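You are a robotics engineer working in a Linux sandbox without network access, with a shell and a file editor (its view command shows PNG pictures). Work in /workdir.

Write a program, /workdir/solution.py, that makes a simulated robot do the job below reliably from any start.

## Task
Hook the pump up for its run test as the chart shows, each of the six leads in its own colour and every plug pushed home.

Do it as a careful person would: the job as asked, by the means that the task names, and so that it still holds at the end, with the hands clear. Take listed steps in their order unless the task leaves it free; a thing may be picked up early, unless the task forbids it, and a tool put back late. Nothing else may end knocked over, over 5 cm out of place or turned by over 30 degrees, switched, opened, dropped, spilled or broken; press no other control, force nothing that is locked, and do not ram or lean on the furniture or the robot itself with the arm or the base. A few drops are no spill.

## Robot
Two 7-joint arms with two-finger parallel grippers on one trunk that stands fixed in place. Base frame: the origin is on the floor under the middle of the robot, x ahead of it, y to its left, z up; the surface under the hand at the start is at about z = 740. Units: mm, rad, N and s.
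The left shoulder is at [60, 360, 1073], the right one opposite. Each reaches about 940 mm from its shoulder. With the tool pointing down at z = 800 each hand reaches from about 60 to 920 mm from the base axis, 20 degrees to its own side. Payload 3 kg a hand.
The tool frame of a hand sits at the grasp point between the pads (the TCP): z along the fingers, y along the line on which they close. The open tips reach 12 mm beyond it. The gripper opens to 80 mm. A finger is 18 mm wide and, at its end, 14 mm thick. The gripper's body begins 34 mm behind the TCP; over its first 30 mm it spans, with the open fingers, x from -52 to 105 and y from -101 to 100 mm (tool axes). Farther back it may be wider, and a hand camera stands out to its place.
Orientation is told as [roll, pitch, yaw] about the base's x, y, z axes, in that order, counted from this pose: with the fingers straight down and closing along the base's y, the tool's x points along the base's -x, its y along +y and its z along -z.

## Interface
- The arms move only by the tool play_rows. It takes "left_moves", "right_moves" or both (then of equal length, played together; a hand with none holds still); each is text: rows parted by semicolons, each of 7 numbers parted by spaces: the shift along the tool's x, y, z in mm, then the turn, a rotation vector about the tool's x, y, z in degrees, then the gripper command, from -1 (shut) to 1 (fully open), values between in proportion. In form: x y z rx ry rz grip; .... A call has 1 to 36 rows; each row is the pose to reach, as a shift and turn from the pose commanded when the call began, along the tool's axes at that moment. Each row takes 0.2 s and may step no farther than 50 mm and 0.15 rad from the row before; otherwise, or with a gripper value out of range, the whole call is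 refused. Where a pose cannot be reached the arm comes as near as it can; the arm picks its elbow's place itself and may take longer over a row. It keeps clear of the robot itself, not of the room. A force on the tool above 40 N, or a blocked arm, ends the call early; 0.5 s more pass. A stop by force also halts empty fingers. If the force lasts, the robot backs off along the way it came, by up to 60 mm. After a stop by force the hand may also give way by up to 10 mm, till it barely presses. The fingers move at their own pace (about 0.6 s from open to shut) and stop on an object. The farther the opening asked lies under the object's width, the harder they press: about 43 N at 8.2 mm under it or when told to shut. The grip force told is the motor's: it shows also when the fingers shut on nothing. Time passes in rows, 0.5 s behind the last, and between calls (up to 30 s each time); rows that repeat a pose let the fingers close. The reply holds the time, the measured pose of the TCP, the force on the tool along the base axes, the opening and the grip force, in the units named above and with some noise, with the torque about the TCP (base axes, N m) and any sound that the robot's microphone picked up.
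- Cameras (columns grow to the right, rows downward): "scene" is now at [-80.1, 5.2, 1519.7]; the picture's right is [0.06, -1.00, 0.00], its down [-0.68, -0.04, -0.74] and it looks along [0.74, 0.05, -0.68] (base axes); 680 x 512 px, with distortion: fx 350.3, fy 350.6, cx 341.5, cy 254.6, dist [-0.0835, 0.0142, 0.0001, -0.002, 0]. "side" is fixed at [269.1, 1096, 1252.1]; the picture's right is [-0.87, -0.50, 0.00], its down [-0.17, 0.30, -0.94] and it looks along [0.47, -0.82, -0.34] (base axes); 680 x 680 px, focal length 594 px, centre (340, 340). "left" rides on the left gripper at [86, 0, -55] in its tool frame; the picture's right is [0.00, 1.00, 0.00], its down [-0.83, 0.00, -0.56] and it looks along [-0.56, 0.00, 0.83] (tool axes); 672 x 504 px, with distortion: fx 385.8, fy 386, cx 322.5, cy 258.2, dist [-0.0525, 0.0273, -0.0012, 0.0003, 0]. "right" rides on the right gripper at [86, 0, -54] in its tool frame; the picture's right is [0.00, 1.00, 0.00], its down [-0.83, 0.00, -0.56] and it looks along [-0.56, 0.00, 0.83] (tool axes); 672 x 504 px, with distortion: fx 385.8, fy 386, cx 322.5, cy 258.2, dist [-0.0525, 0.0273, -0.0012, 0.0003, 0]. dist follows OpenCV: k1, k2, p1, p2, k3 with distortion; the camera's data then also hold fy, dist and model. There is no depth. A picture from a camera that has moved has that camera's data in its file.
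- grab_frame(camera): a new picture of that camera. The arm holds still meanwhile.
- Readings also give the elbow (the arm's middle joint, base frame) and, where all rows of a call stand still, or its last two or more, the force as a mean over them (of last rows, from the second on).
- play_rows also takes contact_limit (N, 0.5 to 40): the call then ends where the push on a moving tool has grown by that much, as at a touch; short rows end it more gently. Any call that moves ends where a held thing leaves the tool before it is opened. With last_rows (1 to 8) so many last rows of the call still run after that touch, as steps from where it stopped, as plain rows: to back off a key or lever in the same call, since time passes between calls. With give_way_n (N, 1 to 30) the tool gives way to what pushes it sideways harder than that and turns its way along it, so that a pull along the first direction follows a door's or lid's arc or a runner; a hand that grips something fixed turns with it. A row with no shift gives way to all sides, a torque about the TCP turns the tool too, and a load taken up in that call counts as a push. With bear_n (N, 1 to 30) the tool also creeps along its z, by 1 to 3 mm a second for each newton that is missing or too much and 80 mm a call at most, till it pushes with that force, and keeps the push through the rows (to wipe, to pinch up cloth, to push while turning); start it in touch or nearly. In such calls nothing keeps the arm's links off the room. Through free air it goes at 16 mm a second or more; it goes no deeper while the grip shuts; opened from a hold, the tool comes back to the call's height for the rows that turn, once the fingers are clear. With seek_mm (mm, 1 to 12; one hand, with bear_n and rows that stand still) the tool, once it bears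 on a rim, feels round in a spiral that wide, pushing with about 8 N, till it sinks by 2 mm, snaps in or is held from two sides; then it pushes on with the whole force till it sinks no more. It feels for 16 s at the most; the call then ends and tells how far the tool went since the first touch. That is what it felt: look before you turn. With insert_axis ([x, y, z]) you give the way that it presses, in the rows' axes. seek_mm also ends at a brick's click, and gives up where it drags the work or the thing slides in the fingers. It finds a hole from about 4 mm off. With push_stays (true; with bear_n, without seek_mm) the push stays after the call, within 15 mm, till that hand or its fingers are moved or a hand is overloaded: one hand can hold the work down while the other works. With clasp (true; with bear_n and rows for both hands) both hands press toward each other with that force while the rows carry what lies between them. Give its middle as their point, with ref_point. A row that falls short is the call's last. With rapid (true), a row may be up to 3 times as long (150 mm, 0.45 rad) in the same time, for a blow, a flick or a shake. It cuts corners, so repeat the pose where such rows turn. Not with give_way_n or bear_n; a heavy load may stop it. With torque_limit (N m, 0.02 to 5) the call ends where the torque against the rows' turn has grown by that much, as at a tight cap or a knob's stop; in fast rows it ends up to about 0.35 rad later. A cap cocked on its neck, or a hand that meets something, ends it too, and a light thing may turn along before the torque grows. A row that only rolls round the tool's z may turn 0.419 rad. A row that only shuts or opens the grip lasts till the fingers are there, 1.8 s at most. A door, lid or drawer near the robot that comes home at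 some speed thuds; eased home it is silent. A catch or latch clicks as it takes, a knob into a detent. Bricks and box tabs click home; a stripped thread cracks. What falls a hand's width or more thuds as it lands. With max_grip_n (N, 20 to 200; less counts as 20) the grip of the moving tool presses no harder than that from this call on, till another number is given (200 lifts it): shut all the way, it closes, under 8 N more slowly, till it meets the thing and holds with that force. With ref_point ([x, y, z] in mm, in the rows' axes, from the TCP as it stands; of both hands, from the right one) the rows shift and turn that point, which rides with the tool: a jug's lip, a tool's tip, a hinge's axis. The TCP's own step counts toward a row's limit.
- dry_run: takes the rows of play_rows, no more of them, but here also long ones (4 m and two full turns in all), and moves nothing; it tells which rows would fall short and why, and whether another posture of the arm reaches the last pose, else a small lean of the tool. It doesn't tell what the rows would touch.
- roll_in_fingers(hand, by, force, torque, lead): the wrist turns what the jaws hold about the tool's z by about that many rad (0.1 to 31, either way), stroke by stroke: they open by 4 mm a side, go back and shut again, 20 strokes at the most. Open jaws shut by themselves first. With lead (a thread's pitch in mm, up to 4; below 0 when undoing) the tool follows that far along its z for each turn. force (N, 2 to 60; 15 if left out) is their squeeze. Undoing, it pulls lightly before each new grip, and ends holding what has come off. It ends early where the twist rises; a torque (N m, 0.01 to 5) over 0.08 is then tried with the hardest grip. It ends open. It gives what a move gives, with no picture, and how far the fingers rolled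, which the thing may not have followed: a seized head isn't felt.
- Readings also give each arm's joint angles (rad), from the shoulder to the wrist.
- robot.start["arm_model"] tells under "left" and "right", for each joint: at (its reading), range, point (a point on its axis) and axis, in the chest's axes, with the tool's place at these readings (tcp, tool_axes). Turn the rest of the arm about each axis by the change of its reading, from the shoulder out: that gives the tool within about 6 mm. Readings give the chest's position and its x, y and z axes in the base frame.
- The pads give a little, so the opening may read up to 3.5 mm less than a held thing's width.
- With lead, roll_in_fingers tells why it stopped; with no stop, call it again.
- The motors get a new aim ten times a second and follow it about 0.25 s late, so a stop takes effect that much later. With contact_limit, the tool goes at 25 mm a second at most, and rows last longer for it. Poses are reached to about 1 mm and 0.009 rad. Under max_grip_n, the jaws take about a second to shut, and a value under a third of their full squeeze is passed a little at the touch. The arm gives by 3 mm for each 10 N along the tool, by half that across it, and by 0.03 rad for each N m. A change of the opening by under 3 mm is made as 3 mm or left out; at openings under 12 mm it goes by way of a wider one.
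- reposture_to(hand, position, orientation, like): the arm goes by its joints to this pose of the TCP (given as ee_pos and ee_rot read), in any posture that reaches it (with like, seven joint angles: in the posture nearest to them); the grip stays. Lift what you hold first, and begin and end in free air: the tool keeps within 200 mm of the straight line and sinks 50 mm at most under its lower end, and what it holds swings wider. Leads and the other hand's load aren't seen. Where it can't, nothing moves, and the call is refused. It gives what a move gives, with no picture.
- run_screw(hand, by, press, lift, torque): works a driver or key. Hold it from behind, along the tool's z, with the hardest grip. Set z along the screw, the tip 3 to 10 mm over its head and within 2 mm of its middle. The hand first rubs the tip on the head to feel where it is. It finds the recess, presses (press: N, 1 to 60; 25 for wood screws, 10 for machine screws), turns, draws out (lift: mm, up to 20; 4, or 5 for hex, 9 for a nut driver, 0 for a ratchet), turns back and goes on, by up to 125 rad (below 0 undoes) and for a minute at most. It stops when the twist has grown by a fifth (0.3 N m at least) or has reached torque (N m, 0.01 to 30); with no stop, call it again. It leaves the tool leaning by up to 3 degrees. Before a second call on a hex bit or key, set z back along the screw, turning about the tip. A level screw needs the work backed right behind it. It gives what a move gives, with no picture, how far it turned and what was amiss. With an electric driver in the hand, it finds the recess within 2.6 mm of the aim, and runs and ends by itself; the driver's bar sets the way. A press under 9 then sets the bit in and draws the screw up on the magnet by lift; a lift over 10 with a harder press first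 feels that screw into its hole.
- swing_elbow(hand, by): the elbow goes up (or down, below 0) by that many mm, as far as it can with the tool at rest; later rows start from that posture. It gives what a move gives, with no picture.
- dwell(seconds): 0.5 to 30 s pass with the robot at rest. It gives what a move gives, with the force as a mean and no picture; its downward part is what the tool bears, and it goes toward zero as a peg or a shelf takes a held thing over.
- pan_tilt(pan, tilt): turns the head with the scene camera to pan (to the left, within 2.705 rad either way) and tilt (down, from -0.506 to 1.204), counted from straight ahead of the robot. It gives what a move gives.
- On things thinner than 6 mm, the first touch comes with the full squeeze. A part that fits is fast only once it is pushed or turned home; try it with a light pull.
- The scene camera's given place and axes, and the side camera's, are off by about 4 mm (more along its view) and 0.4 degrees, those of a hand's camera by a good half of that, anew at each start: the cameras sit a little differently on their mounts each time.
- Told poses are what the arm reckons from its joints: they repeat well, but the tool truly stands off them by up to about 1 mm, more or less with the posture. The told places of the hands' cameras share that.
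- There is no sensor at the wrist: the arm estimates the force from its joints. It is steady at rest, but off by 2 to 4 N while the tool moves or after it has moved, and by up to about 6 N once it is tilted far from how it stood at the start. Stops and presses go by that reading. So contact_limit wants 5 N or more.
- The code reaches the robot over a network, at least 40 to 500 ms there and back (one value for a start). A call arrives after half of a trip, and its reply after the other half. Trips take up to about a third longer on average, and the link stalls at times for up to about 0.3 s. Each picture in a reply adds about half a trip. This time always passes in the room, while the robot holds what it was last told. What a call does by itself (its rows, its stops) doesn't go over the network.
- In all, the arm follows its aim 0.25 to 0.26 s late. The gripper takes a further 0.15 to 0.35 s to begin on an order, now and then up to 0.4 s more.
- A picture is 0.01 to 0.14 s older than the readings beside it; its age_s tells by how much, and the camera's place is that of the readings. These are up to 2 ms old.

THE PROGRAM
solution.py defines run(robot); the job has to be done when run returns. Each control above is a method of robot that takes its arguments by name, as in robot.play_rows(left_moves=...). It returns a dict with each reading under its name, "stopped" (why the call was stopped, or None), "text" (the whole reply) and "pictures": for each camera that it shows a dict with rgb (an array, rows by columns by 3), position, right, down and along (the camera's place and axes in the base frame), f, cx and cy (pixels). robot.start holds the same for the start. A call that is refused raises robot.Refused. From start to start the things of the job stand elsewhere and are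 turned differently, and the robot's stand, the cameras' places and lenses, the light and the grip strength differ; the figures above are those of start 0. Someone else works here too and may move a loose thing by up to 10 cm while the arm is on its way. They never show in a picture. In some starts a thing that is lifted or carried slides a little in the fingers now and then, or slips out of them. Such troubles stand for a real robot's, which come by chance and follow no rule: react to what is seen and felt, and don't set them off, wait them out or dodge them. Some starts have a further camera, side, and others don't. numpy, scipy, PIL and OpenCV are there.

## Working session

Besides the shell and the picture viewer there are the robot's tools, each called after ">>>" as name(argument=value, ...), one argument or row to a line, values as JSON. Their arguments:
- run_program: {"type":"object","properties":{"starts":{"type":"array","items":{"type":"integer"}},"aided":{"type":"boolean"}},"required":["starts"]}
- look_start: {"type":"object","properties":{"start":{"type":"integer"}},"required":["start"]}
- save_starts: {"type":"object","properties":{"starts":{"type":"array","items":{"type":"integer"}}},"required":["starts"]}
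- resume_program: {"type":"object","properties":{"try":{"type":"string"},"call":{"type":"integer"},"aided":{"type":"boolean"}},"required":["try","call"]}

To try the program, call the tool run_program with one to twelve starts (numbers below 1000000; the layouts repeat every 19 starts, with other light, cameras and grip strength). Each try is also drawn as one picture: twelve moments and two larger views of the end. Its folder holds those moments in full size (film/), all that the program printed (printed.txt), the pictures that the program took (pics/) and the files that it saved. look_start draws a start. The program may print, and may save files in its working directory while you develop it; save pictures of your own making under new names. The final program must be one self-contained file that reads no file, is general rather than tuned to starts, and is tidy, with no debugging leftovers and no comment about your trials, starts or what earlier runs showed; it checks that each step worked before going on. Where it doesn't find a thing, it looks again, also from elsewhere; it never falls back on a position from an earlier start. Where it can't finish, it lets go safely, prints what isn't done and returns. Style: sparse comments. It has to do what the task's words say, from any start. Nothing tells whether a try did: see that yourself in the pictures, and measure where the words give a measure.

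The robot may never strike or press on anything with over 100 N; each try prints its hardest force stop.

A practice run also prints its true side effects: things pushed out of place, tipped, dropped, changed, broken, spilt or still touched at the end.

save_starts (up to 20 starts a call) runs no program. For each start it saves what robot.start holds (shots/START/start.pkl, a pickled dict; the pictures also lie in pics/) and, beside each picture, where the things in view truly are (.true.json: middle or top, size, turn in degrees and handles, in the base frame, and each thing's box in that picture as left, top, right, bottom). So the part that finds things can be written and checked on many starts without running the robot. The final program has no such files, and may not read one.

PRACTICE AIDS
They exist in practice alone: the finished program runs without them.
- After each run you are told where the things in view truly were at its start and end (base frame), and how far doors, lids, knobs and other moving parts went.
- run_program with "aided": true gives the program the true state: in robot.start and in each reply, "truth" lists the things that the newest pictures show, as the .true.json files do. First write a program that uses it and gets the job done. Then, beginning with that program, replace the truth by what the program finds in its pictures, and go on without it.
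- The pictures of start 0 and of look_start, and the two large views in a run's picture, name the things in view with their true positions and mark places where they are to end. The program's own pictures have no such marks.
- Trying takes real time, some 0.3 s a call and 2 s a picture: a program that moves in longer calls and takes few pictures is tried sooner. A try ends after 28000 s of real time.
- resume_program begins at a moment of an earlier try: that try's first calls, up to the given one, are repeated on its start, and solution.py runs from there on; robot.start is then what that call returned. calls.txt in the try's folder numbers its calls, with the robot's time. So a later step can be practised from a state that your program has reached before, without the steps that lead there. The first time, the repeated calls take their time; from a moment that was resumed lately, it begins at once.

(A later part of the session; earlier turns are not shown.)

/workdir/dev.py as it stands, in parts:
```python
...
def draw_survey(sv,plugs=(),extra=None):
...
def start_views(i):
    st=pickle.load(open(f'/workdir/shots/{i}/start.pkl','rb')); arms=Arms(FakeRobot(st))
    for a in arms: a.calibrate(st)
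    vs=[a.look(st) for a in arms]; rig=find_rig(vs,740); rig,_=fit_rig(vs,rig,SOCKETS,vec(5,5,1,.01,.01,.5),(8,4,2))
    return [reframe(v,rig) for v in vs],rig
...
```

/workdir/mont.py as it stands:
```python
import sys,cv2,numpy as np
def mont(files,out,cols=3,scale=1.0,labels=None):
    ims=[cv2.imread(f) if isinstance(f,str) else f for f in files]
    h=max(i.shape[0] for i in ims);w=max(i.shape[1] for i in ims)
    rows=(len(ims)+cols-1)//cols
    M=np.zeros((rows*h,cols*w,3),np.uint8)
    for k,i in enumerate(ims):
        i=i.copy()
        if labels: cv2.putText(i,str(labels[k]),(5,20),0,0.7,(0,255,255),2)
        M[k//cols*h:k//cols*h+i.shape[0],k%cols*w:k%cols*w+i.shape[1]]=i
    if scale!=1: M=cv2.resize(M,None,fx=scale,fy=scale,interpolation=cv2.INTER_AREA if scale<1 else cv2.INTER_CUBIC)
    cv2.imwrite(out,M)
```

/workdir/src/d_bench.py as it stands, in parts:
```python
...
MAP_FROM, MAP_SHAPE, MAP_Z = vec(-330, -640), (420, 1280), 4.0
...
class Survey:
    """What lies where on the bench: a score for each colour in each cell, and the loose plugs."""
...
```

```bash
cd /workdir && cat src/g_job.py src/z_dev.py
```

```text
# ---------------------------------------------------------------- the job

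COLOUR_OF = {socket: colour for colour, sockets in CHART.items() for socket in sockets}
MOST_STEPS, MOST_TRIES = 80, 6
TUG = 90  # mm that a plug is dragged by its lead's other end


def plugging_grips(socket):
    return TESTER_GRIPS if socket.startswith("tester") else PLUGGING_GRIPS


def way_up(grip, plug, tool):
    return [tool.moved(shift) for shift in grip.shifts_up(plug)]


def way_to_socket(lifted, socket):
    """From over a plug's place along the boxes and down to where the camera sees both plug and socket."""
    mouth, (low, high, _) = mouth_of(socket), box_of(socket)
    showing = Pose(mouth + (-100, np.copysign(57, (low + high) / 2 - mouth[1]), 22), tool_axes(0, pitch_of(lifted)))
    return [Pose(vec(min(lifted.p[0], CARRY_X), lifted.p[1], CARRY_Z), lifted.R),
            Pose(vec(CARRY_X, showing.p[1], CARRY_Z), showing.R), showing]


class Job:
    def __init__(self, robot):
        self.arms = Arms(robot)
        _ARMS.append(self.arms)  #dev
        self.plugged = {}  # socket: whether its plug is known to be home
        self.tries = Counter()
        self.busy = None

    # ------------------------------------------------------------ looking

    def post(self, arm, x, y, pitch):
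        """A pose for looking at the bench, y mm to the arm's own side of the rig's middle, or as near as it reaches."""
        y = max(y, 20 - arm.side * self.arms.frame.p[1])
        return camera_over(x, y * arm.side, 350, pitch)

    def views_from(self, poses):
        for arm in poses:
            arm.opening = 80
        ways = {arm: [Pose(vec(*arm.aim.p[:2], max(arm.aim.p[2], 170)), arm.aim.R), pose] for arm, pose in poses.items()}
        if self.arms.move(ways):
            for arm, pose in poses.items():
                if not arm.is_at(pose):
                    note("UNTWIST", arm.name, arm.pose, pose)  #dev
                    arm.untwist(arm.rest)
            self.arms.move({arm: [pose] for arm, pose in poses.items()})
        return [arm.look() for arm in poses]

    def set_up(self):
        arms, start = self.arms, self.arms.readings
        uncalibrated = [arm for arm in arms if not arm.calibrate(start)]
        views = [arm.look(start) for arm in arms]
        rig = find_rig(views, BENCH_Z)
        for shift in (0, 200, -200):
            if rig is None:
                views = self.views_from({arm: camera_over(420, 230 * arm.side + shift, BENCH_Z + 370, 0) for arm in arms})
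                rig = find_rig(views, BENCH_Z)
        if rig is None:
            raise Setback("the sockets are nowhere to be seen")
        arms.work_in(fit_rig(views, rig, SOCKETS, vec(5, 5, 2, 0.01, 0.01, 0.5), (8, 4, 2))[0])
        views = self.views_from({arm: self.post(arm, -345, 250, 0) for arm in arms})
        for arm in uncalibrated:
            arm.calibrate()
        self.edge = find_front_edge(views) or -200
        self.posts = {arm: self.post(arm, -190, 235, -15) for arm in arms}
        self.fixtures = find_fixtures(views + self.views_from(self.posts))
        note("frame", arms.frame, "edge", self.edge, keep("setup", views=views, fixtures=self.fixtures))  #dev

    def look_over(self):
        """Finds the loose plugs, from further poses too if some are missing."""
        views = self.views_from(self.posts)
        self.survey_from(views)
        if sum(plug.seen for plug in self.plugs) + len(self.plugged) < len(SOCKETS):
            views += self.views_from({arm: self.post(arm, -250, 420, -8) for arm in self.arms})
            self.survey_from(views)
        note("survey", keep("survey", views=views, plugged=dict(self.plugged), edge=self.edge, fixtures=self.fixtures, tries=dict(self.tries)), sum(p.seen for p in self.plugs), "loose", len(self.plugged), "in")  #dev

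    def survey_from(self, views):
        survey = Survey(views, self.fixtures, self.edge, self.plugged)
        self.plugs = [plug for colour in COLOURS for plug in survey.loose_ends(colour)]
        self.room = Room(survey, [plug for plug in self.plugs if plug.seen], self.plugged, self.fixtures)
        for plug in self.room.plugs:
            plug.grip, plug.crowded = self.room.best_grip(plug, plugging_grips(plug.socket))

    def inspect(self):
        """Looks closely at the plugs in their sockets; returns the mouths and depths of those to press again."""
        doubtful = {}
        for low, high, _ in BOXES:
            sockets = [socket for socket, y in SOCKETS.items() if low < y < high]
            for x, z, pitch in ((-128, 205, -6), (-170, 240, 0)):
                pose = camera_over(x, (low + high) / 2, z, pitch)
                way = [pose.moved((-30, 0, 60)), pose]
                arm = self.hand_for(way, pose.p[1])
                if arm:
                    self.start_with(arm, way, 80)
                    doubtful.update(self.judge(arm.look(), sockets))
                    arm.go(way[0])
                    break
        return doubtful

    def judge(self, view, sockets):
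        rig, _ = fit_rig([view], ORIGIN, sockets, vec(1.5, 1.5, 1.5, 0.01, 0.01, 0.2), (5, 3, 2), self.plugged)
        note("inspect", keep("inspect", view=view, rig=rig), rig, _)  #dev
        for socket in set(sockets) & set(self.plugged):
            colour, mouth, mendings = COLOUR_OF[socket], rig.at(mouth_of(socket)), self.tries["mend", socket]
            depth, share = depth_in_socket(view, colour, mouth)
            note("  look", socket, depth, share, self.plugged[socket])  #dev
            shows = share > (0.33 if colour == "black" else 0.4)
            if shows:
                self.plugged[socket] = depth > PROUD and (self.plugged[socket] or mendings > 0)
            if not (shows and self.plugged[socket]) and mendings < (1 if self.plugged[socket] else 5):
                yield socket, (mouth, min(depth, HOME_DEPTH) if shows else HOME_DEPTH)

    # ------------------------------------------------------------ choosing

    def hand_for(self, way, y):
        """The hand that can go this way, by preference the one on the side of y."""
        for arm in sorted(self.arms, key=lambda arm: -arm.side * self.arms.frame.at((0, y, 0))[1]):
            in_range = all(arm.side * self.arms.frame.at(pose.p)[1] > -260 for pose in way)
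            if in_range and self.room.passable(arm.rows_along(way, 25, 10)) and arm.can_go(way):
                return arm
        return None

    def hand_to_plug_in(self, grip, pose, socket):
        tool = grip.on(pose)
        up = way_up(grip, pose, tool)
        way = way_to_socket(up[-1], socket)
        at_socket = Pose(mouth_of(socket) + (-30, 0, 30), way[-1].R)
        return self.hand_for([*hover_over(tool), tool, *up, *way, at_socket], (tool.p[1] + at_socket.p[1]) / 2)

    def start_with(self, arm, way, opening, later=()):
        """Sets one hand on its way, and takes the other aside if they would come close."""
        self.busy, arm.opening = arm, opening
        idle = self.arms.other(arm)
        if min(idle.side * (idle.aim.p[1] - pose.p[1]) for pose in (*way, *later)) < 370:
            idle.go(idle.rest)
        arm.go(way[0])
        arm.go(*way[1:], step=25)

    def place_cost(self, socket, heights, places, ahead):
        """How ill these places and directions suit a plug that waits to go into this socket."""
        x, y = places[:, 0], places[:, 1]
        own_y, socket_y = (self.arms.frame.at(points)[..., 1] for points in (places, mouth_of(socket)))
        reached = [(side * socket_y > -140) & (side * own_y > np.where(side * ahead[:, 1] > 0, -20, -140))
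                   for side in HANDS.values()]
        return (self.room.crowding(heights, places, ahead) + 5 * ~np.any(reached, 0)
                + 0.06 * np.maximum(self.edge + 50 - x, 0) + 0.025 * np.maximum(x + 165, 0) * (np.abs(y) < 345)
                + 0.005 * np.maximum(260 - np.abs(y), 0))

    def parking_costs(self, plug, heights, places, yaws, tug):
        here, ahead, twin = plug.pose.p, toward(yaws), plug.twin
        moved, turn = np.linalg.norm(places - here, axis=1), np.abs(wrap(yaws - heading(plug.pose.R[:, 0])))
        span, reach = np.linalg.norm((places - plug.other_end)[:, :2], axis=1), CORD_LENGTH + 15 - 45 * plug.anchored
        drag = np.maximum(span - reach, 0)
        slack = np.maximum(min(np.linalg.norm(here - plug.other_end), reach - 30) - span, 0)
        cost = (self.place_cost(plug.socket, heights, places, ahead) + self.room.overlaying(plug, places, ahead)
                + 0.002 * moved + 0.008 * turn + 3 * ((moved < 40) & (turn < 30))
                + 1.5 * (np.sum(ahead * (places - plug.other_end), 1) < 0) + 0.008 * slack + (slack / 130) ** 2)
        if tug:
            return cost + 0.1 * np.abs(drag - TUG)
        if not (twin and twin.seen):
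            return cost + (1 if plug.anchored else 0.05) * drag
        if not twin.near_boxes:
            pull = unit(places - plug.other_end)
            dragged = self.place_cost(twin.socket, heights, twin.pose.p + drag[:, None] * pull, -pull)
            return cost + 0.025 * drag + 0.5 * dragged
        spots, away = places[:len(places) // 2], np.sign(twin.pose.p[1] - here[1])
        apart = np.linalg.norm(places[:, None] - spots, axis=2) * (away * (spots[:, 1] - places[:, 1:2]) > 0)
        later = self.place_cost(twin.socket, heights, spots, toward(np.full(len(spots), 84 * away)))
        return cost + 0.008 * drag + np.min(later + 0.01 * np.maximum(510 - apart, 0) + 9 * (apart > CORD_LENGTH + 35), 1)

    def parking_places(self, plug, heights, tug=False):
        """Poses in which the plug would lie ready to be plugged in, best first."""
        spots = grid(np.arange(self.edge + 28, CARRY_X + 3, 6), np.arange(-564, 565, 12), BODY_FLAT)
        places, yaws = np.vstack([spots, spots]), np.repeat((84, -84), len(spots))
        cost = self.parking_costs(plug, heights, places, yaws, tug)
        for _ in range(12):
            best = np.argmin(cost)
            place = Pose(places[best], turned(yaws[best]))
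            grips = self.room.grips_for(place, plugging_grips(plug.socket), heights, ON_A_CORD)
            note("   park", place, cost[best], len(grips))  #dev
            if grips and (tug or self.hand_to_plug_in(grips[0], place, plug.socket)):
                yield place
            cost[(np.linalg.norm(places - place.p, axis=1) < 30) & (yaws == yaws[best])] = np.inf

    def steps_for(self, plug):
        """What could be done with this plug, each with its rank: the lowest goes first."""
        if not plug.seen:
            rank = 0 if plug.hanging else 9.5 if plug.anchored else 14
            return [(rank, self.lift_out), (rank + 3, self.tug), (rank + 5, self.haul_out)]
        twin, burden = plug.twin, self.room.survey.burden(plug)
        rank = 10 - 3 * plug.exposure - 1.5 * (plug.colour == "black") + 0.7 * burden - 0.4 * plug.anchored
        moving = 2 + plug.pose.p[0] / 100 + 0.4 * burden if plug.near_boxes else rank + 2.6
        steps = [(moving, self.relay), (moving + 3, self.relay_over_cords), (moving + 3.5, self.lift_out),
                 (moving + (1 if plug.near_boxes else 4), self.tug), (moving + 12, self.haul_out)]
        if plug.grip:
            if twin:
                drag = np.linalg.norm(mouth_of(plug.socket) - (70, 0, 0) - plug.other_end) - 420
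                rank += max(drag, 0) / 100 + (not twin.seen)
                rank -= max(3 * (twin.exposure - plug.exposure) - 0.3, 0) * (twin.grip is not None)
            steps.append((rank + 0.6 * plug.crowded, self.plug_in))
        return steps

    def choices(self):
        steps = [(rank + 2.1 * self.tries[action.__name__, plug.socket], action, plug)
                 for plug in self.plugs for rank, action in self.steps_for(plug)]
        return sorted(steps, key=lambda step: step[0])

    # ------------------------------------------------------------ the steps: each returns False if it can't begin

    def plug_in(self, plug):
        grip, tool, mouth = plug.grip, plug.grip.on(plug.pose), mouth_of(plug.socket)
        arm = self.hand_to_plug_in(grip, plug.pose, plug.socket)
        if arm is None:
            return False
        way = way_to_socket(way_up(grip, plug.pose, tool)[-1], plug.socket)
        note("PLUG IN", plug.colour, plug.socket, arm.name, plug.pose, grip, "crowded" * plug.crowded)  #dev
        self.start_with(arm, hover_over(tool), grip.opening, [way[-1], Pose(mouth, way[-1].R)])
        held = take(arm, plug, grip, plug.crowded)
        taken = arm.aim
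        arm.go(*way_up(grip, plug.pose, taken), *way, step=CARRY_STEP)
        view = arm.look()
        rig, share = fit_rig([view], ORIGIN, [plug.socket], vec(0.01, 2, 2, 0.01, 0.01, 0.01), (8, 4, 2))
        mouth = rig.at(mouth) if share > 0.55 else mouth
        note("mouth", mouth - mouth_of(plug.socket), share, "F", arm.force)  #dev
        held = see_in_hand(arm, view, plug.colour, held, True) or (held if plug.colour == "black" else None)
        if sits_well(held) and self.insert(arm, plug.socket, held, mouth):
            return True
        arm.go(way[1], way[0], step=CARRY_STEP)
        put_down(arm, taken, grip.opening)
        raise Setback("the plug sat badly in the fingers")

    def insert(self, arm, socket, held, mouth):
        """Puts the held plug into its socket and lets go, or else backs off with it; tells which."""
        colour = COLOUR_OF[socket]
        black = colour == "black"
        arm.go(lined_up(held, mouth, -45).moved((0, 0, 18)), lined_up(held, mouth, -12).moved((0, 0, 12)), step=12)
        for attempt, (dy, dz) in enumerate(((0, 0), (0, 0), (0, -1.8), (0, 1.8), (1.8, 0), (-1.8, 0))):
            aim = mouth + (0, dy, dz)
            arm.go(lined_up(held, aim, -8).moved((0, 0, SOCKET_RADIUS * black)), step=20)
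            seen = see_in_hand(arm, arm.look(), colour, held, attempt > 0 or arm.gap < 11.4)
            held = seen if sits_well(seen) else held
            allowed = depth_allowed(held, socket)
            if allowed < 6 or (attempt and held is not seen and not black):
                break
            arm.go(lined_up(held, aim, -3), step=20)
            push = Push(arm, held, aim)
            note("tip", arm.pose.then(held).at((PIN_TIP, 0, 0)) - aim, "allowed", allowed, "pitch", pitch_of(arm.pose))  #dev
            if push.start(min(allowed, 10.5)):
                self.plugged[socket] = False
                self.plugged[socket] = push.finish() if allowed > HOME_DEPTH else self.arms.snapped
                depth = min(push.depth, HOME_DEPTH - 2)
                push.let_go()
                if not self.plugged[socket]:
                    self.press(arm, socket, aim, depth)
                back_away(arm)
                note("DONE", socket, self.plugged.get(socket))  #dev
                return True
            arm.go(lined_up(held, aim, -6), step=20)
        arm.go(arm.aim.moved((-20, 0, 20)), step=12)
        return False

    def press(self, arm, socket, mouth, depth):
        push = grip_in_socket(arm, mouth, depth)
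        if push is None:
            del self.plugged[socket]
            return
        self.plugged[socket] |= push.finish()
        push.let_go()

    def replug(self, arm, socket, mouth, depth):
        """For a plug that stands proud though it was pressed: a cord may be caught behind its shoulder."""
        push = grip_in_socket(arm, mouth, depth)
        del self.plugged[socket]
        if push:
            pull_and_shed(arm)
            if not self.insert(arm, socket, push.held, mouth):
                raise Setback("the plug didn't go back in")

    def mend(self, socket, mouth, depth):
        way = [Pose(mouth + offset, tool_axes(0, 38)) for offset in ((-75, 0, 110), (depth - 45, 0, 28))]
        self.tries["mend", socket] += 1
        arm = self.hand_for(way, mouth[1])
        if arm:
            note("PRESS", socket, depth, self.tries["mend", socket])  #dev
            self.start_with(arm, way, SIDE_OPENING)
            if self.tries["mend", socket] % 2 == 0 and depth < PROUD:
                self.replug(arm, socket, mouth, depth)
            else:
                self.press(arm, socket, mouth, depth)
                back_away(arm)

    def carrying_grips(self, plug, allowed):
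        """One grip of each kind and direction that has room and is in reach; after each try another comes first."""
        grips, heights = {}, self.room.heights(plug)
        bare = not self.room.covered(plug)
        for kind in TOP_GRIPS, SKEW_GRIPS * bare, END_GRIPS * bare, CORD_GRIPS * (allowed == CLEAR):
            fitting = self.room.grips_for(plug.pose, kind, heights, allowed)
            for grip in sorted(fitting, key=lambda grip: abs(wrap(heading(plug.pose.R[:, 0]) + square(grip).turn))):
                grips.setdefault((type(grip), square(grip).turn), grip)
        tools = {grip: grip.on(plug.pose) for grip in grips.values()}
        grips = [grip for grip, tool in tools.items() if self.hand_for([*hover_over(tool), tool], tool.p[1])]
        first = (self.tries["relay", plug.socket] + self.tries["relay_over_cords", plug.socket] - 1) % max(len(grips), 1)
        return grips[first:] + grips[:first]

    def relay(self, plug, allowed=CLEAR, tug=False):
        """Carries a plug that can't be plugged in from where it lies to where it can."""
        grips, heights = self.carrying_grips(plug, allowed), self.room.heights(plug, plug.colour)
        for place in self.parking_places(plug, heights, tug) if grips else ():
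            for grip in grips:
                tool, target = grip.on(plug.pose), square(grip).on(place)
                carry = [*way_up(grip, plug.pose, tool), target.moved((0, 0, 65))]
                fits = self.room.grips_for(place, [square(grip)], heights, ON_A_CORD)
                arm = fits and self.hand_for([*hover_over(tool), tool, *carry, target], tool.p[1])
                if arm:
                    note("RELAY", "tug" * tug, plug.colour, arm.name, plug.pose, "to", place, grip)  #dev
                    self.start_with(arm, hover_over(tool), grip.opening, [target])
                    take(arm, plug, grip, allowed > CLEAR and isinstance(grip, SideGrip))
                    arm.go(*way_up(grip, plug.pose, arm.aim), carry[-1], step=CARRY_STEP)
                    if not holds(arm, grip):
                        raise Setback("the plug slipped out")
                    put_down(arm, target, grip.opening)
                    return True
        return False

    def relay_over_cords(self, plug):
        return self.relay(plug, ON_A_CORD)

    def tug(self, plug):
        """Drags a plug that no grip fits out of its place by the other end of its lead."""
        return bool(plug.twin and plug.twin.seen and not plug.hanging) and self.relay(plug.twin, tug=True)

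    def haul_out(self, plug):
        return self.lift_out(plug, CORD_LENGTH)

    def lift_out(self, plug, within=110):
        """Lifts a plug that is hidden, hemmed in or off the bench by its cord, and lays it down in the open."""
        pinches = list(islice(self.room.pinches(plug, within), 8))
        places = list(islice(self.parking_places(plug, self.room.heights(plug, plug.colour)), 4)) if pinches else []
        for along, tool in pinches:
            for place in places:
                way = way_by_cord(plug, along, tool, place)
                arm = self.hand_for([*hover_over(tool), tool, *way], tool.p[1])
                if arm:
                    note("LIFT", plug.colour, arm.name, "pinch", tool, along, "of", len(plug.course), "+", plug.unseen_cord, "to", place, "via", *way[1:])  #dev
                    self.start_with(arm, hover_over(tool), CordGrip.opening, way)
                    take_cord(arm, plug.colour, tool)
                    if arm.move(*way, step=15, contact_limit=14):
                        raise Setback("the cord didn't follow")
                    arm.set_fingers(CordGrip.opening)
                    arm.go(arm.aim.moved((0, 0, 90)), step=25)
                    return True
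        return False

    # ------------------------------------------------------------ the whole

    def let_go(self):
        """Lowers what the busy hand may hold, opens it and lifts it clear."""
        arm = self.busy
        if arm is None:
            return
        arm.aim = arm.pose
        if arm.opening == 0:
            in_socket = arm.pose.p[0] > -42 and 30 < arm.pose.p[2] < 62 and arm.gap < 15
            if arm.gap > 1 and arm.pose.p[2] > 30 and not in_socket:
                over = vec(np.clip(arm.aim.p[0], self.edge + 60, CARRY_X), *arm.aim.p[1:])
                arm.move(Pose(over, arm.aim.R), Pose(vec(*over[:2], 34), arm.aim.R), step=15, contact_limit=14)
                arm.move(arm.aim.moved((0, 0, -16)), step=2, contact_limit=5)
            arm.set_fingers(max(arm.gap + 9, SIDE_OPENING))
        for shift in ((-4, 0, 90), (-40, 0, 30), (-4, 0, 90)):
            if arm.pose.p[2] < 95:
                arm.move(arm.aim.moved(shift), step=15, contact_limit=14)

    def step(self):
        """Does the next thing that needs doing; tells whether there was one."""
        self.look_over()
        for _, action, plug in self.choices():
            key = action.__name__, plug.socket
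            if self.tries[key] < MOST_TRIES:
                self.tries[key] += 1
                if action(plug):
                    return True
                self.tries[key] -= 1
        doubtful = self.inspect()
        for socket, (mouth, depth) in doubtful.items():
            self.mend(socket, mouth, depth)
        return bool(doubtful)

    def work(self):
        self.set_up()
        for _ in range(MOST_STEPS):
            try:
                if not self.step():
                    break
            except (Setback, self.arms.robot.Refused) as setback:
                print("Trying anew:", setback)
                note("SETBACK", setback)  #dev
                self.let_go()
            self.busy = None
        for arm in self.arms:
            arm.opening = 80
        self.arms.move({arm: [post] for arm, post in self.posts.items()})


def run(robot):
    robot = Spy(robot)  #dev
    job = Job(robot)
    try:
        job.work()
    except (Setback, robot.Refused) as setback:
        print("Stopped:", setback)
    undone = [f"{COLOUR_OF[socket]} plug in {socket}" for socket in SOCKETS if not job.plugged.get(socket)]
    print("Not done: " + ", ".join(undone) if undone else "All six leads are plugged home.")


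import pickle, time, os
_T0 = time.time(); _N = [0]; _ARMS = []
def _vd(v):
    d = dict(v.__dict__); d['features'] = {}; d['rgb'] = d['rgb'].astype(np.uint8); d['tool'] = tuple(d['tool']); return d
def _plain(x):
    if isinstance(x, View): return ('View', _vd(x))
    if isinstance(x, Pose): return ('Pose', tuple(x))
    if isinstance(x, (list, tuple)): return [_plain(y) for y in x]
    if isinstance(x, dict): return {k: _plain(y) for k, y in x.items()}
    return x
def keep(tag, **things):
    _N[0] += 1
    pickle.dump(_plain(things), open(f'{_N[0]:03d}_{tag}.pkl', 'wb'))
    return _N[0]
def ypr(R):
    r = Rotation.from_matrix(R).as_euler('xyz', degrees=True); return np.array([r[2], -r[1], r[0]]).round(1)
def _fmt(x):
    if isinstance(x, Pose): return f'{x.p.round(1).tolist()}{ypr(x.R).tolist()}'
    if isinstance(x, np.ndarray): return str(x.round(1).tolist())
    if isinstance(x, (float, np.floating)): return f'{x:.2f}'
    return str(x)
_LOG = open('log.txt', 'a', buffering=1)
_CALLS = [0]
def note(*things):
    t = _ARMS[0].readings['time_s'] if _ARMS else 0
    _LOG.write(f'[{t:.0f}s c{_CALLS[0]}] ' + ' '.join(map(_fmt, things)) + '\n')
class Spy:
    def __init__(s, robot): s.robot, s.start, s.Refused, s.truth = robot, robot.start, robot.Refused, None
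    def __getattr__(s, name):
        def call(**kw):
            r = getattr(s.robot, name)(**kw); _CALLS[0] += 1
            if r.get('stopped') and 'as much as was asked' not in r['stopped']: note('   STOP', r['stopped'][:200])
            for l in r['text'].split('\n'):
                if l.startswith('heard') and 'snap' not in l: note('  ', l[:80])
            if name == 'dry_run' and 'would fall short' in r['text']: note('   dry:', ' | '.join(l[:150] for l in r['text'].split('\n') if 'fall short' in l))
            if r.get('truth'): s.truth = r['truth']
            return r
        return call
def truth_near(arms, colour, p):
    T = [x for x in (arms.robot.truth or []) if x['name'] == colour + ' test plug']
    if not T: return ''
    x = min(T, key=lambda x: np.linalg.norm(arms.frame.local(x['centre']) - p))
    return f"TRUTH {arms.frame.local(x['centre']).round(1).tolist()} yaw {x['yaw']} tilt {x['tilt']} {x.get('foot_top_z')}"
```

```bash
cd /workdir && ls runs | tail -30 && cat lg.sh fn.sh t_look.py t_fake.py t_park.py ed.py && ls shots | head -30
```

```text
007_start8
007_start9
008_start0
008_start11
009_start0
009_start18
009_start4
009_start5
010_start0
011_start0
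012_start0
012_start18
012_start4
012_start5
013_start18
014_start18
015_start18
016_start0
016_start11
016_start18
016_start4
017_start18
018_start1
018_start2
018_start3
018_start4
018_start6
018_start7
018_start8
018_start9
#!/bin/sh
# lg.sh RUN  -> main events
grep -E "RELAY|PLUG IN|LIFT|DONE|SETBACK|STOP|PRESS|UNTWIST|heard" runs/$1/log.txt | sed -E 's/, -?0\.0, -?0\.0\]/]/g; s/, 6\.0\]/]/g; s/(EndGrip|SideGrip)\(/(/; s/(turn|pitch|offset|back)=//g; s/np.float64//g; s/ \(the readings.*//; s/; the commanded.*//' | cut -c1-${2:-150}
f () 
{ 
    awk -v a=$2 -v b=$3 '{t=substr($1,2)+0} t>=a&&t<=b' runs/$1/log.txt | grep -v -E "park|seen|survey" | sed -E 's/, -?0\.0, -?0\.0\]/]/g; s/(turn|pitch|offset|back)=//g' | cut -c1-${4:-170}
}
from dev import *
import re
def show(run,ns,out,cols=2,scale=1.0,crop=(130,1150)):
    ims=[]
    for n in ns:
        d=kept(run,n)
        standing=[mouth_of(s)+cuboid((-44,0),(-9,9),(-8,8)) for s in d['plugged']]
        sv=Survey(d['views'],d['fixtures'],d['edge'],d['plugged'])
        plugs=[p for c in COLOURS for p in sv.loose_ends(c) if p.seen]
        im=draw_survey(sv,plugs)[70:350,crop[0]:crop[1]].copy()
        cv2.putText(im,str(n),(5,20),0,.7,(255,255,255),2)
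        ims.append(im)
    while len(ims)%cols: ims.append(ims[0]*0)
    cv2.imwrite(out,cv2.resize(np.vstack([np.hstack(ims[i:i+cols]) for i in range(0,len(ims),cols)]),None,fx=scale,fy=scale,interpolation=cv2.INTER_AREA))
def surveys(run): return [int(m) for m in re.findall(r'survey (\d+)',open(f'/workdir/runs/{run}/log.txt').read())]
if __name__=='__main__':
    run=sys.argv[1]; ns=surveys(run); a,b,c=map(int,sys.argv[2].split(':'))
    print(ns[a:b:c]); show(run,ns[a:b:c],'v/sv.png',2,0.8)
from dev import *
import dev, time, re
from t_ik import Kin
class Stop(Exception): pass
class Fake:
    class Refused(Exception): pass
    def __init__(s,shift):
        s.start=pickle.load(open('shots/0/start.pkl','rb')); s.r=dict(s.start); s.r['stopped']=None; s.r['text']=''
        s.kin={h:Kin(s.start['arm_model'][h],vec(0,0,1073)) for h in HANDS}; s.dry=0
    def pose(s,h):
        return Pose(vec(*s.r[h+'_ee_pos']),Rotation.from_euler('xyz',s.r[h+'_ee_rot']).as_matrix()@TOOL_DOWN)
    def rows(s,h,text):
        P=s.pose(h); out=[]
        for r in text.split(';'):
            v=np.array(r.split(),float); out.append(P.nudged(np.append(v[:3],np.radians(v[3:6]))))
        return out
    def play_rows(s,**kw):
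        for h in HANDS:
            if h+'_moves' in kw:
                rows=s.rows(h,kw[h+'_moves']); assert len(rows)<=36
                last=s.pose(h)
                for r in rows:
                    c=last.change_to(r); assert np.linalg.norm(c[:3])<50.01 and np.linalg.norm(c[3:])<.1501,c; last=r
                s.r[h+'_ee_pos']=last.p.tolist(); s.r[h+'_ee_rot']=Rotation.from_matrix(last.R@TOOL_DOWN).as_euler('xyz').tolist()
        return dict(s.r)
    def dry_run(s,**kw):
        s.dry+=1
        assert len(kw['left_moves'].split(';'))==len(kw['right_moves'].split(';'))<=36
        for h in HANDS:
            if h+'_moves' in kw:
                q=None
                for r in s.rows(h,kw[h+'_moves']):
                    q,ok,_=s.kin[h].ik(r,q)
                    if not ok: return {h+' hand would fall short':1}
        return {}
    def grab_frame(s,**kw): raise Stop()
def fmt(x):
    if isinstance(x,Pose): return f'{x.p.round().tolist()}{ypr(x.R)[:2].tolist()}'
    if isinstance(x,np.ndarray): return str(x.round().tolist())
    if isinstance(x,(float,np.floating)): return f'{x:.2f}'
    return str(x)
def job_at(run,n):
    d=kept(run,n); shift=float(re.search(r'\] (?:rig|frame) \[[^,]*, ([-\d.]*)',open(f'runs/{run}/log.txt').read()).group(1))
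    j=Job(Fake(shift)); j.arms.work_in(Pose(vec(785,shift,740),np.eye(3)))
    j.edge,j.fixtures,j.plugged=d['edge'],d['fixtures'],d['plugged']
    j.tries.update(d.get('tries',{}))
    j.posts={a:j.post(a,-190,235,-15) for a in j.arms}
    j.arms.move({a:[p] for a,p in j.posts.items()})
    j.survey_from(d['views']); return j
if __name__=='__main__':
    dev.note=lambda *a: print('   ',*map(fmt,a)) if 'park' not in a[0] else None
    run,n=sys.argv[1],int(sys.argv[2]); t=time.time()
    j=job_at(run,n); print('survey',time.time()-t); t=time.time()
    ch=j.choices(); print('choices',time.time()-t)
    for r,a,p in ch[:int(sys.argv[3])]:
        t=time.time(); j.arms.robot.dry=0
        j.arms.move({a:[p] for a,p in j.posts.items()})
        print(f'{r:.1f}',a.__name__,p.colour,fmt(p.pose),p.socket); j.tries[a.__name__,p.socket]+=1
        try: res=a(p)
        except Stop: res='began'
        print('    ->',res,f'{time.time()-t:.1f}s dry',j.arms.robot.dry)
from t_fake import *
run,n,socket=sys.argv[1],int(sys.argv[2]),sys.argv[3]
j=job_at(run,n); p=[p for p in j.plugs if p.socket==socket][0]
h=j.room.heights(p,p.colour)
spots=grid(np.arange(j.edge+28,CARRY_X+3,6),np.arange(-564,565,12),BODY_FLAT); yaws=np.full(len(spots),84*np.sign(p.pose.p[1]-p.other_end[1])); ahead=toward(yaws)
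tot=j.parking_costs(p,h,np.vstack([spots,spots]),np.append(yaws,yaws),False)[:len(spots)]
parts={'total':tot-tot.min(),'crowd':j.room.crowding(h,spots,ahead),'overlay':j.room.overlaying(p,spots,ahead),'place':j.place_cost(p.socket,h,spots,ahead)-j.room.crowding(h,spots,ahead)}
ims=[draw_survey(j.room.survey,j.room.plugs)[70:350]]
for k,c in parts.items():
    im=np.zeros((*MAP_SHAPE,3),np.uint8)
    col=cv2.applyColorMap(np.clip(c*255/6,0,255).astype(np.uint8)[:,None],cv2.COLORMAP_JET)[:,0]
    for s,q in zip(spots,col):
        a,b=cell_of(s); im[a-3:a+3,b-6:b+6]=q
    im=upright(im)[200:320].copy(); cv2.putText(im,k,(0,15),0,.5,(255,255,255)); ims.append(im)
cv2.imwrite('v/a.png',np.vstack(ims))
def sub(f,a,b,n=1):
    s=open(f).read(); assert s.count(a)>=1,(f,a); assert n!=1 or s.count(a)==1,(f,a,s.count(a)); open(f,'w').write(s.replace(a,b))
def between(f,start,end,new):
    s=open(f).read(); a=s.index(start); b=s.index(end,a); open(f,'w').write(s[:a]+new+s[b:])
A,B,C,D,E,F,G=('src/'+n+'.py' for n in 'a_base b_fit c_arm d_bench e_grips f_hands g_job'.split())
0
1
10
11
12
13
14
15
16
17
18
2
3
4
5
6
7
8
9
```

```bash
cd /workdir && cat dev.py; for s in 3 6 7 9; do echo == $s; grep -E "RELAY|PLUG IN|LIFT|SETBACK|PRESS" runs/018_start$s/log.txt | cut -c1-170; done
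```

```text
import glob,pickle,json,sys
exec(''.join(open(f).read() for f in sorted(glob.glob('/workdir/src/[a-y]_*.py'))))
from mont import mont
def note(*a): pass
def keep(*a,**k): return 0
_ARMS=[]
def mkview(d):
    v=View.__new__(View); v.__dict__.update(d); v.rgb=d['rgb'].astype(np.float32); v.tool=Pose(*d['tool']); v.features={}; return v
def load(f):
    d=pickle.load(open(f,'rb'))
    if 'views' in d: d['views']=[mkview(x) for x in d['views']]
    if 'rig' in d: d['rig']=Pose(*d['rig'])
    return d
def bgr(a): return np.ascontiguousarray(np.clip(a,0,255).astype(np.uint8)[...,::-1])
def upright(a): return np.ascontiguousarray(a[::-1,::-1])
def reframe(v,rig):
    v.eye=rig.local(v.eye); v.axes=v.axes@rig.R; v.tool=rig.inverse().then(v.tool); return v
PAL={'red':(0,0,255),'blue':(255,80,0),'green':(0,200,0),'yellow':(0,230,230),'white':(255,255,255),'black':(0,0,0)}
def draw_survey(sv,plugs=(),extra=None):
    im=np.full((*MAP_SHAPE,3),120.)
    im[~sv.seen]=(90,60,90)
    for c,s in sv.scores.items(): im=im*(1-s[...,None])+s[...,None]*np.array(PAL[c])
    im=im.astype(np.uint8)
    def px(p): return tuple(int(round(v)) for v in (p[:2]-MAP_FROM)[::-1])
    for p in plugs:
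        cv2.polylines(im,[np.array([px(q) for q in p.pose.at([(-16,10,0),(16,10,0),(34,0,0),(16,-10,0),(-16,-10,0)])])],True,(255,0,255))
    if extra: extra(im,px)
    return upright(im)
class FakeRobot:
    def __init__(s,start): s.start=start
def start_views(i):
    st=pickle.load(open(f'/workdir/shots/{i}/start.pkl','rb')); arms=Arms(FakeRobot(st))
    for a in arms: a.calibrate(st)
    vs=[a.look(st) for a in arms]; rig=find_rig(vs,740); rig,_=fit_rig(vs,rig,SOCKETS,vec(5,5,1,.01,.01,.5),(8,4,2))
    return [reframe(v,rig) for v in vs],rig
def overlay(v,items,zoom=4,size=(110,90),centre=None,gain=1.0):
    "items: list of (pose,outline)"
    c=v.project(items[0][0].p if centre is None else centre)
    im=cv2.resize(bgr(cv2.getRectSubPix(v.rgb,size,(float(c[0]),float(c[1])))*gain),None,fx=zoom,fy=zoom,interpolation=cv2.INTER_CUBIC)
    o=(np.array(size)*zoom-1)/2
    for k,(pose,outline) in enumerate(items):
        e=outline(v,pose)
        for m in v.project(pose.at((e.start+e.end)/2)):
            cv2.circle(im,tuple(int(round(t)) for t in (m-c)*zoom+o),1,((255,0,255),(255,255,0),(0,255,255))[k%3],-1)
    return upright(im)
def ypr(R):
    r=Rotation.from_matrix(R).as_euler('xyz',degrees=True); return np.array([r[2],-r[1],r[0]]).round(1)
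def unplain(x):
    if isinstance(x,tuple) and x[0]=='View': return mkview(x[1])
    if isinstance(x,tuple) and x[0]=='Pose': return Pose(*x[1])
    if isinstance(x,list): return [unplain(y) for y in x]
    if isinstance(x,dict): return {k:unplain(y) for k,y in x.items()}
    return x
def kept(run,n):
    return unplain(pickle.load(open(glob.glob(f'/workdir/runs/{run}/{n:03d}_*.pkl')[0],'rb')))
== 3
[8s c12] RELAY  blue left [-57.4, 403.2, 6.0][94.6, -0.0, -0.0] to [-141.0, 396.0, 6.0][84.0, -0.0, 0.0] EndGrip(turn=-90, pitch=30, offset=4)
[32s c30] RELAY  red left [-18.8, 122.8, 6.0][77.5, 0.0, -0.0] to [-171.0, 252.0, 6.0][84.0, -0.0, 0.0] EndGrip(turn=-90, pitch=31, offset=0)
[62s c50] RELAY  red right [-63.3, -280.5, 6.0][-75.1, 0.0, 0.0] to [-129.0, -456.0, 6.0][-84.0, -0.0, 0.0] EndGrip(turn=90, pitch=30, offset=4)
[89s c68] RELAY  blue right [-14.6, -126.2, 6.0][-88.9, 0.0, 0.0] to [-147.0, -288.0, 6.0][-84.0, -0.0, 0.0] EndGrip(turn=90, pitch=34, offset=-3)
[117s c85] PLUG IN black pump Z2 right [-100.6, -381.4, 6.0][-84.7, -0.0, 0.0] SideGrip(turn=0, pitch=29, back=8) 
[149s c106] PLUG IN black tester COM left [-138.0, 169.7, 6.0][97.4, -0.0, 0.0] SideGrip(turn=0, pitch=33, back=11) crowded
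[207s c153] SETBACK the plug sat badly in the fingers
[211s c157] PLUG IN red pump U1 right [-126.9, -459.5, 6.0][-83.0, 0.0, 0.0] SideGrip(turn=0, pitch=29, back=8) 
[245s c179] PLUG IN red tester L left [-164.5, 88.4, 6.0][85.1, -0.0, -0.0] SideGrip(turn=0, pitch=33, back=11) 
[283s c202] PLUG IN blue pump U2 right [-147.6, -272.8, 6.0][-81.9, 0.0, 0.0] SideGrip(turn=0, pitch=29, back=8) 
[318s c224] PLUG IN white capacitor C2 left [-114.9, 318.8, 6.0][89.8, -0.0, -0.0] SideGrip(turn=0, pitch=29, back=8) 
[367s c256] PLUG IN black tester COM left [-155.7, 204.4, 6.0][74.1, -0.0, -0.0] SideGrip(turn=0, pitch=33, back=11) 
[422s c290] PLUG IN white pump Z1 right [-170.8, -205.0, 6.0][-118.5, 0.0, -0.0] SideGrip(turn=0, pitch=29, back=8) 
[459s c315] RELAY  white right [-24.6, -22.3, 6.0][-34.0, 0.0, -0.0] to [-117.0, -348.0, 6.0][-84.0, -0.0, 0.0] SkewGrip(turn=10, pitch=31, back=9)
[491s c332] PLUG IN green tester PE left [-211.4, 318.7, 6.0][94.2, -0.0, 0.0] SideGrip(turn=0, pitch=33, back=11) 
[532s c357] PLUG IN green pump PE right [-193.3, -243.3, 6.0][-87.0, -0.0, -0.0] SideGrip(turn=0, pitch=29, back=8) crowded
[567s c380] PLUG IN yellow capacitor C1 right [-208.4, -332.8, 6.0][-90.3, 0.0, -0.0] SideGrip(turn=0, pitch=29, back=8) 
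[606s c403] PLUG IN yellow tester AUX left [-225.8, 229.1, 6.0][91.3, -0.0, 0.0] SideGrip(turn=0, pitch=33, back=11) 
[639s c430] RELAY  white right [-106.6, -311.8, 6.0][-71.3, -0.0, 0.0] to [-165.0, -312.0, 6.0][-84.0, -0.0, 0.0] SideGrip(turn=180, pitch=22, back=0)
[665s c446] PLUG IN white capacitor C2 right [-165.2, -312.3, 6.0][-85.2, -0.0, 0.0] SideGrip(turn=0, pitch=29, back=8) 
[700s c473] RELAY  blue left [-134.3, 247.0, 6.0][103.9, -0.0, -0.0] to [-171.0, 264.0, 6.0][84.0, -0.0, 0.0] SideGrip(turn=0, pitch=0, back=0)
[725s c489] PLUG IN blue tester N left [-171.1, 262.1, 6.0][91.8, -0.0, -0.0] SideGrip(turn=0, pitch=33, back=11) 
== 6
[11s c12] RELAY  red left [-99.1, 220.6, 6.0][100.0, 0.0, -0.0] to [-163.0, 216.0, 6.0][84.0, -0.0, 0.0] EndGrip(turn=-90, pitch=30, offset=4)
[40s c32] RELAY  red right [-68.3, -314.1, 6.0][-85.7, 0.0, -0.0] to [-127.0, -420.0, 6.0][-84.0, -0.0, 0.0] EndGrip(turn=90, pitch=30, offset=4)
[72s c50] RELAY  blue right [-46.5, -146.6, 6.0][-83.5, 0.0, 0.0] to [-181.0, -324.0, 6.0][-84.0, -0.0, 0.0] EndGrip(turn=90, pitch=30, offset=4)
[104s c68] RELAY  black left [-50.3, 204.6, 6.0][92.3, -0.0, -0.0] to [-169.0, 264.0, 6.0][84.0, -0.0, 0.0] EndGrip(turn=-90, pitch=30, offset=4)
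[135s c86] RELAY  white right [-45.3, -238.7, 6.0][-67.8, -0.0, 0.0] to [-145.0, -516.0, 6.0][-84.0, -0.0, 0.0] EndGrip(turn=90, pitch=30, offset=4)
[171s c108] RELAY  blue left [-100.5, 212.8, 6.0][87.0, 0.0, 0.0] to [-127.0, 432.0, 6.0][84.0, -0.0, 0.0] SkewGrip(turn=-10, pitch=31, back=9)
[209s c129] RELAY  black right [-25.0, -260.9, 6.0][-67.1, 0.0, 0.0] to [-187.0, -372.0, 6.0][-84.0, -0.0, 0.0] EndGrip(turn=90, pitch=31, offset=0)
[241s c145] PLUG IN black pump Z2 right [-185.6, -373.1, 6.0][-84.9, -0.0, 0.0] SideGrip(turn=0, pitch=29, back=8) 
[285s c169] PLUG IN black tester COM left [-158.0, 194.1, 6.0][100.7, 0.0, 0.0] SideGrip(turn=0, pitch=33, back=11) crowded
[334s c194] PLUG IN white pump Z1 right [-144.5, -517.8, 6.0][-89.3, -0.0, -0.0] SideGrip(turn=0, pitch=29, back=8) 
[377s c217] RELAY  white left [-99.7, 27.0, 6.0][84.0, -0.0, 0.0] to [-175.0, 204.0, 6.0][84.0, -0.0, 0.0] EndGrip(turn=-90, pitch=30, offset=4)
[411s c234] PLUG IN white capacitor C2 left [-171.1, 203.1, 6.0][87.2, -0.0, -0.0] SideGrip(turn=0, pitch=29, back=8) 
[456s c256] PLUG IN red pump U1 right [-124.5, -421.7, 6.0][-79.8, 0.0, 0.0] SideGrip(turn=0, pitch=29, back=8) 
[507s c281] PLUG IN red tester L left [-137.7, 132.3, 6.0][74.7, 0.0, 0.0] SideGrip(turn=0, pitch=33, back=11) 
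[551s c303] PLUG IN blue tester N left [-137.3, 396.0, 6.0][89.6, -0.0, 0.0] SideGrip(turn=0, pitch=33, back=11) 
[598s c326] PLUG IN blue pump U2 left [-197.4, 48.6, 6.0][-112.5, -0.0, -0.0] SideGrip(turn=0, pitch=29, back=8) crowded
[654s c353] PLUG IN green tester PE left [-208.7, 341.5, 6.0][94.6, -0.0, 0.0] SideGrip(turn=0, pitch=33, back=11) 
[699s c375] PLUG IN green pump PE right [-181.9, -211.4, 6.0][-78.6, -0.0, -0.0] SideGrip(turn=0, pitch=29, back=8) 
[746s c399] PLUG IN yellow capacitor C1 right [-220.4, -297.7, 6.0][-90.6, -0.0, -0.0] SideGrip(turn=0, pitch=29, back=8) 
[804s c429] PLUG IN yellow tester AUX left [-217.5, 263.9, 6.0][90.1, -0.0, 0.0] SideGrip(turn=0, pitch=33, back=11) 
== 7
[8s c16] RELAY  white right [-57.6, -350.6, 6.0][-89.8, 0.0, -0.0] to [-150.0, -192.0, 6.0][-84.0, -0.0, 0.0] EndGrip(turn=90, pitch=30, offset=4)
[38s c34] RELAY  white left [-39.8, 196.3, 6.0][86.2, -0.0, -0.0] to [-180.0, 432.0, 6.0][84.0, -0.0, 0.0] EndGrip(turn=-90, pitch=30, offset=4)
[64s c52] RELAY  red left [-30.0, 277.9, 6.0][90.9, -0.0, -0.0] to [-120.0, 348.0, 6.0][84.0, -0.0, 0.0] EndGrip(turn=-90, pitch=30, offset=4)
[91s c70] RELAY  blue right [-31.8, -179.4, 6.0][-64.8, 0.0, 0.0] to [-156.0, -156.0, 6.0][-84.0, -0.0, 0.0] EndGrip(turn=90, pitch=34, offset=-3)
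[118s c88] RELAY  red right [-12.6, -185.8, 6.0][-75.6, -0.0, 0.0] to [-150.0, -276.0, 6.0][-84.0, -0.0, 0.0] EndGrip(turn=90, pitch=35.3, offset=-5)
[149s c110] RELAY  blue left [0.4, 354.4, 6.0][84.4, -0.0, -0.0] to [-120.0, 360.0, 6.0][84.0, -0.0, 0.0] SideGrip(turn=180, pitch=22, back=0)
[180s c126] PLUG IN black pump Z2 right [-110.3, -340.2, 6.0][-85.5, -0.0, 0.0] SideGrip(turn=0, pitch=29, back=8) 
[215s c147] PLUG IN black tester COM left [-151.7, 210.6, 6.0][94.3, 0.0, 0.0] SideGrip(turn=0, pitch=33, back=11) crowded
[267s c178] PLUG IN white capacitor C2 left [-184.0, 431.8, 6.0][86.7, -0.0, 0.0] SideGrip(turn=0, pitch=29, back=8) 
[310s c201] PLUG IN white pump Z1 right [-145.0, -74.3, 6.0][10.7, -0.0, -0.0] SideGrip(turn=0, pitch=29, back=8) 
[339s c216] SETBACK the plug sat badly in the fingers
[342s c220] PLUG IN blue tester N left [-128.4, 333.5, 6.0][96.3, -0.0, -0.0] SideGrip(turn=0, pitch=33, back=11) 
[381s c242] PLUG IN blue pump U2 right [-230.3, -146.2, 6.0][-117.6, 0.0, -0.0] SideGrip(turn=0, pitch=29, back=8) 
[433s c272] PLUG IN green tester PE left [-172.1, 332.3, 6.0][89.0, -0.0, -0.0] SideGrip(turn=0, pitch=33, back=11) 
[470s c294] PLUG IN green pump PE right [-192.4, -222.5, 6.0][-91.5, -0.0, 0.0] SideGrip(turn=0, pitch=29, back=8) crowded
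[506s c316] PLUG IN yellow capacitor C1 right [-199.9, -291.6, 6.0][-89.9, -0.0, -0.0] SideGrip(turn=0, pitch=29, back=8) 
[544s c338] PLUG IN yellow tester AUX left [-210.6, 264.9, 6.0][89.1, -0.0, 0.0] SideGrip(turn=0, pitch=33, back=11) 
[580s c359] PLUG IN white pump Z1 right [-138.1, -100.4, 6.0][59.4, -0.0, -0.0] SideGrip(turn=0, pitch=29, back=8) crowded
[618s c384] RELAY  red left [-112.3, 261.9, 6.0][101.6, 0.0, -0.0] to [-192.0, 360.0, 6.0][84.0, -0.0, 0.0] SideGrip(turn=180, pitch=22, back=0)
[649s c402] PLUG IN red tester L left [-188.9, 358.3, 6.0][82.3, -0.0, 0.0] SideGrip(turn=0, pitch=33, back=11) 
[686s c427] RELAY  red right [-120.1, -166.3, 6.0][-102.3, 0.0, 0.0] to [-168.0, -264.0, 6.0][-84.0, -0.0, 0.0] EndGrip(turn=90, pitch=30, offset=4)
[699s c433] SETBACK the fingers didn't close on the plug
[706s c442] RELAY  red right [-106.1, -165.6, 6.0][-112.5, -0.0, -0.0] to [-168.0, -264.0, 6.0][-84.0, -0.0, 0.0] SkewGrip(turn=25, pitch=31, back=3)
[736s c460] PLUG IN red pump U1 right [-170.1, -265.6, 6.0][-98.7, -0.0, 0.0] SideGrip(turn=0, pitch=29, back=8) 
[796s c498] PRESS tester AUX 15.50 1
[809s c508] PLUG IN yellow tester AUX left [-84.7, 294.1, 6.0][36.9, 0.0, -0.0] SideGrip(turn=0, pitch=33, back=11) 
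== 9
[8s c14] RELAY  white left [-94.8, 282.3, 6.0][94.5, -0.0, -0.0] to [-154.0, 264.0, 6.0][84.0, -0.0, 0.0] SkewGrip(turn=-31, pitch=31, back=3)
[35s c32] RELAY  white right [-46.9, -253.3, 6.0][-81.0, -0.0, -0.0] to [-166.0, -360.0, 6.0][-84.0, -0.0, 0.0] EndGrip(turn=90, pitch=30, offset=4)
[60s c50] RELAY  blue right [-34.1, -148.6, 6.0][-92.2, -0.0, 0.0] to [-142.0, -156.0, 6.0][-84.0, -0.0, 0.0] EndGrip(turn=90, pitch=30, offset=4)
[85s c68] RELAY  black left [-28.7, 246.8, 6.0][79.9, 0.0, 0.0] to [-118.0, 324.0, 6.0][84.0, -0.0, 0.0] EndGrip(turn=-90, pitch=30, offset=4)
[109s c86] RELAY  blue left [-9.2, 362.4, 6.0][86.9, -0.0, -0.0] to [-166.0, 480.0, 6.0][84.0, -0.0, 0.0] EndGrip(turn=-90, pitch=30, offset=4)
[136s c109] RELAY tug red right [-33.4, -425.5, 6.0][-91.4, 0.0, 0.0] to [-118.0, -504.0, 6.0][-84.0, -0.0, 0.0] CordGrip(turn=0, pitch=0, back=33)
[165s c127] RELAY  red left [-17.5, 29.1, 6.0][77.7, 0.0, -0.0] to [-172.0, 108.0, 6.0][84.0, -0.0, 0.0] EndGrip(turn=-90, pitch=34, offset=-3)
[193s c144] PLUG IN black tester COM left [-117.6, 324.6, 6.0][89.8, -0.0, -0.0] SideGrip(turn=0, pitch=33, back=11) 
[230s c166] PLUG IN black pump Z2 right [-108.2, -227.8, 6.0][-93.2, -0.0, 0.0] SideGrip(turn=0, pitch=29, back=8) 
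[267s c188] PLUG IN red pump U1 right [-115.9, -431.7, 6.0][-82.1, -0.0, -0.0] SideGrip(turn=0, pitch=29, back=8) 
[304s c210] PLUG IN red tester L left [-166.4, 107.1, 6.0][88.1, -0.0, 0.0] SideGrip(turn=0, pitch=33, back=11) crowded
[346s c234] PLUG IN blue tester N left [-165.4, 477.0, 6.0][85.3, -0.0, 0.0] SideGrip(turn=0, pitch=33, back=11) 
[383s c256] PLUG IN yellow capacitor C1 right [-209.0, -375.5, 6.0][-91.7, -0.0, -0.0] SideGrip(turn=0, pitch=29, back=8) 
[425s c279] PLUG IN blue pump U2 right [-139.2, -76.8, 6.0][-69.9, 0.0, 0.0] SideGrip(turn=0, pitch=29, back=8) crowded
[466s c303] PLUG IN yellow tester AUX left [-192.9, 182.8, 6.0][88.7, 0.0, 0.0] SideGrip(turn=0, pitch=33, back=11) crowded
[481s c310] SETBACK the fingers didn't close on the plug
[491s c317] PLUG IN white pump Z1 right [-165.1, -362.0, 6.0][-91.6, -0.0, 0.0] SideGrip(turn=0, pitch=29, back=8) 
[530s c340] PLUG IN white capacitor C2 left [-148.3, 183.9, 6.0][88.1, 0.0, -0.0] SideGrip(turn=0, pitch=29, back=8) 
[577s c366] PLUG IN green tester PE left [-217.1, 324.0, 6.0][88.9, -0.0, 0.0] SideGrip(turn=0, pitch=33, back=11) 
[617s c389] PLUG IN green pump PE right [-235.3, -228.9, 6.0][-92.7, -0.0, -0.0] SideGrip(turn=0, pitch=29, back=8) 
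[653s c410] PLUG IN yellow tester AUX left [-191.1, 184.1, 6.0][87.4, 0.0, -0.0] SideGrip(turn=0, pitch=33, back=11) 
```

```bash
cd /workdir && cat > t_all.py <<'E'
from dev import *
ims=[]
for i in range(19):
    vs,rig=start_views(i)
    sv=Survey(vs,np.zeros(MAP_SHAPE,bool),-240,{})
    im=draw_survey(sv,[])[70:335,130:1150].copy()
    cv2.putText(im,str(i),(5,24),0,.9,(255,255,255),2)
    ims.append(im)
ims.append(ims[0]*0)
for k in (0,1):
    part=ims[10*k:10*k+10]
    cv2.imwrite(f'v/all{k}.png',cv2.resize(np.vstack([np.hstack(part[i:i+2]) for i in range(0,10,2)]),None,fx=.8,fy=.8,interpolation=cv2.INTER_AREA))
E
python t_all.py
```

```text
(no output)
```

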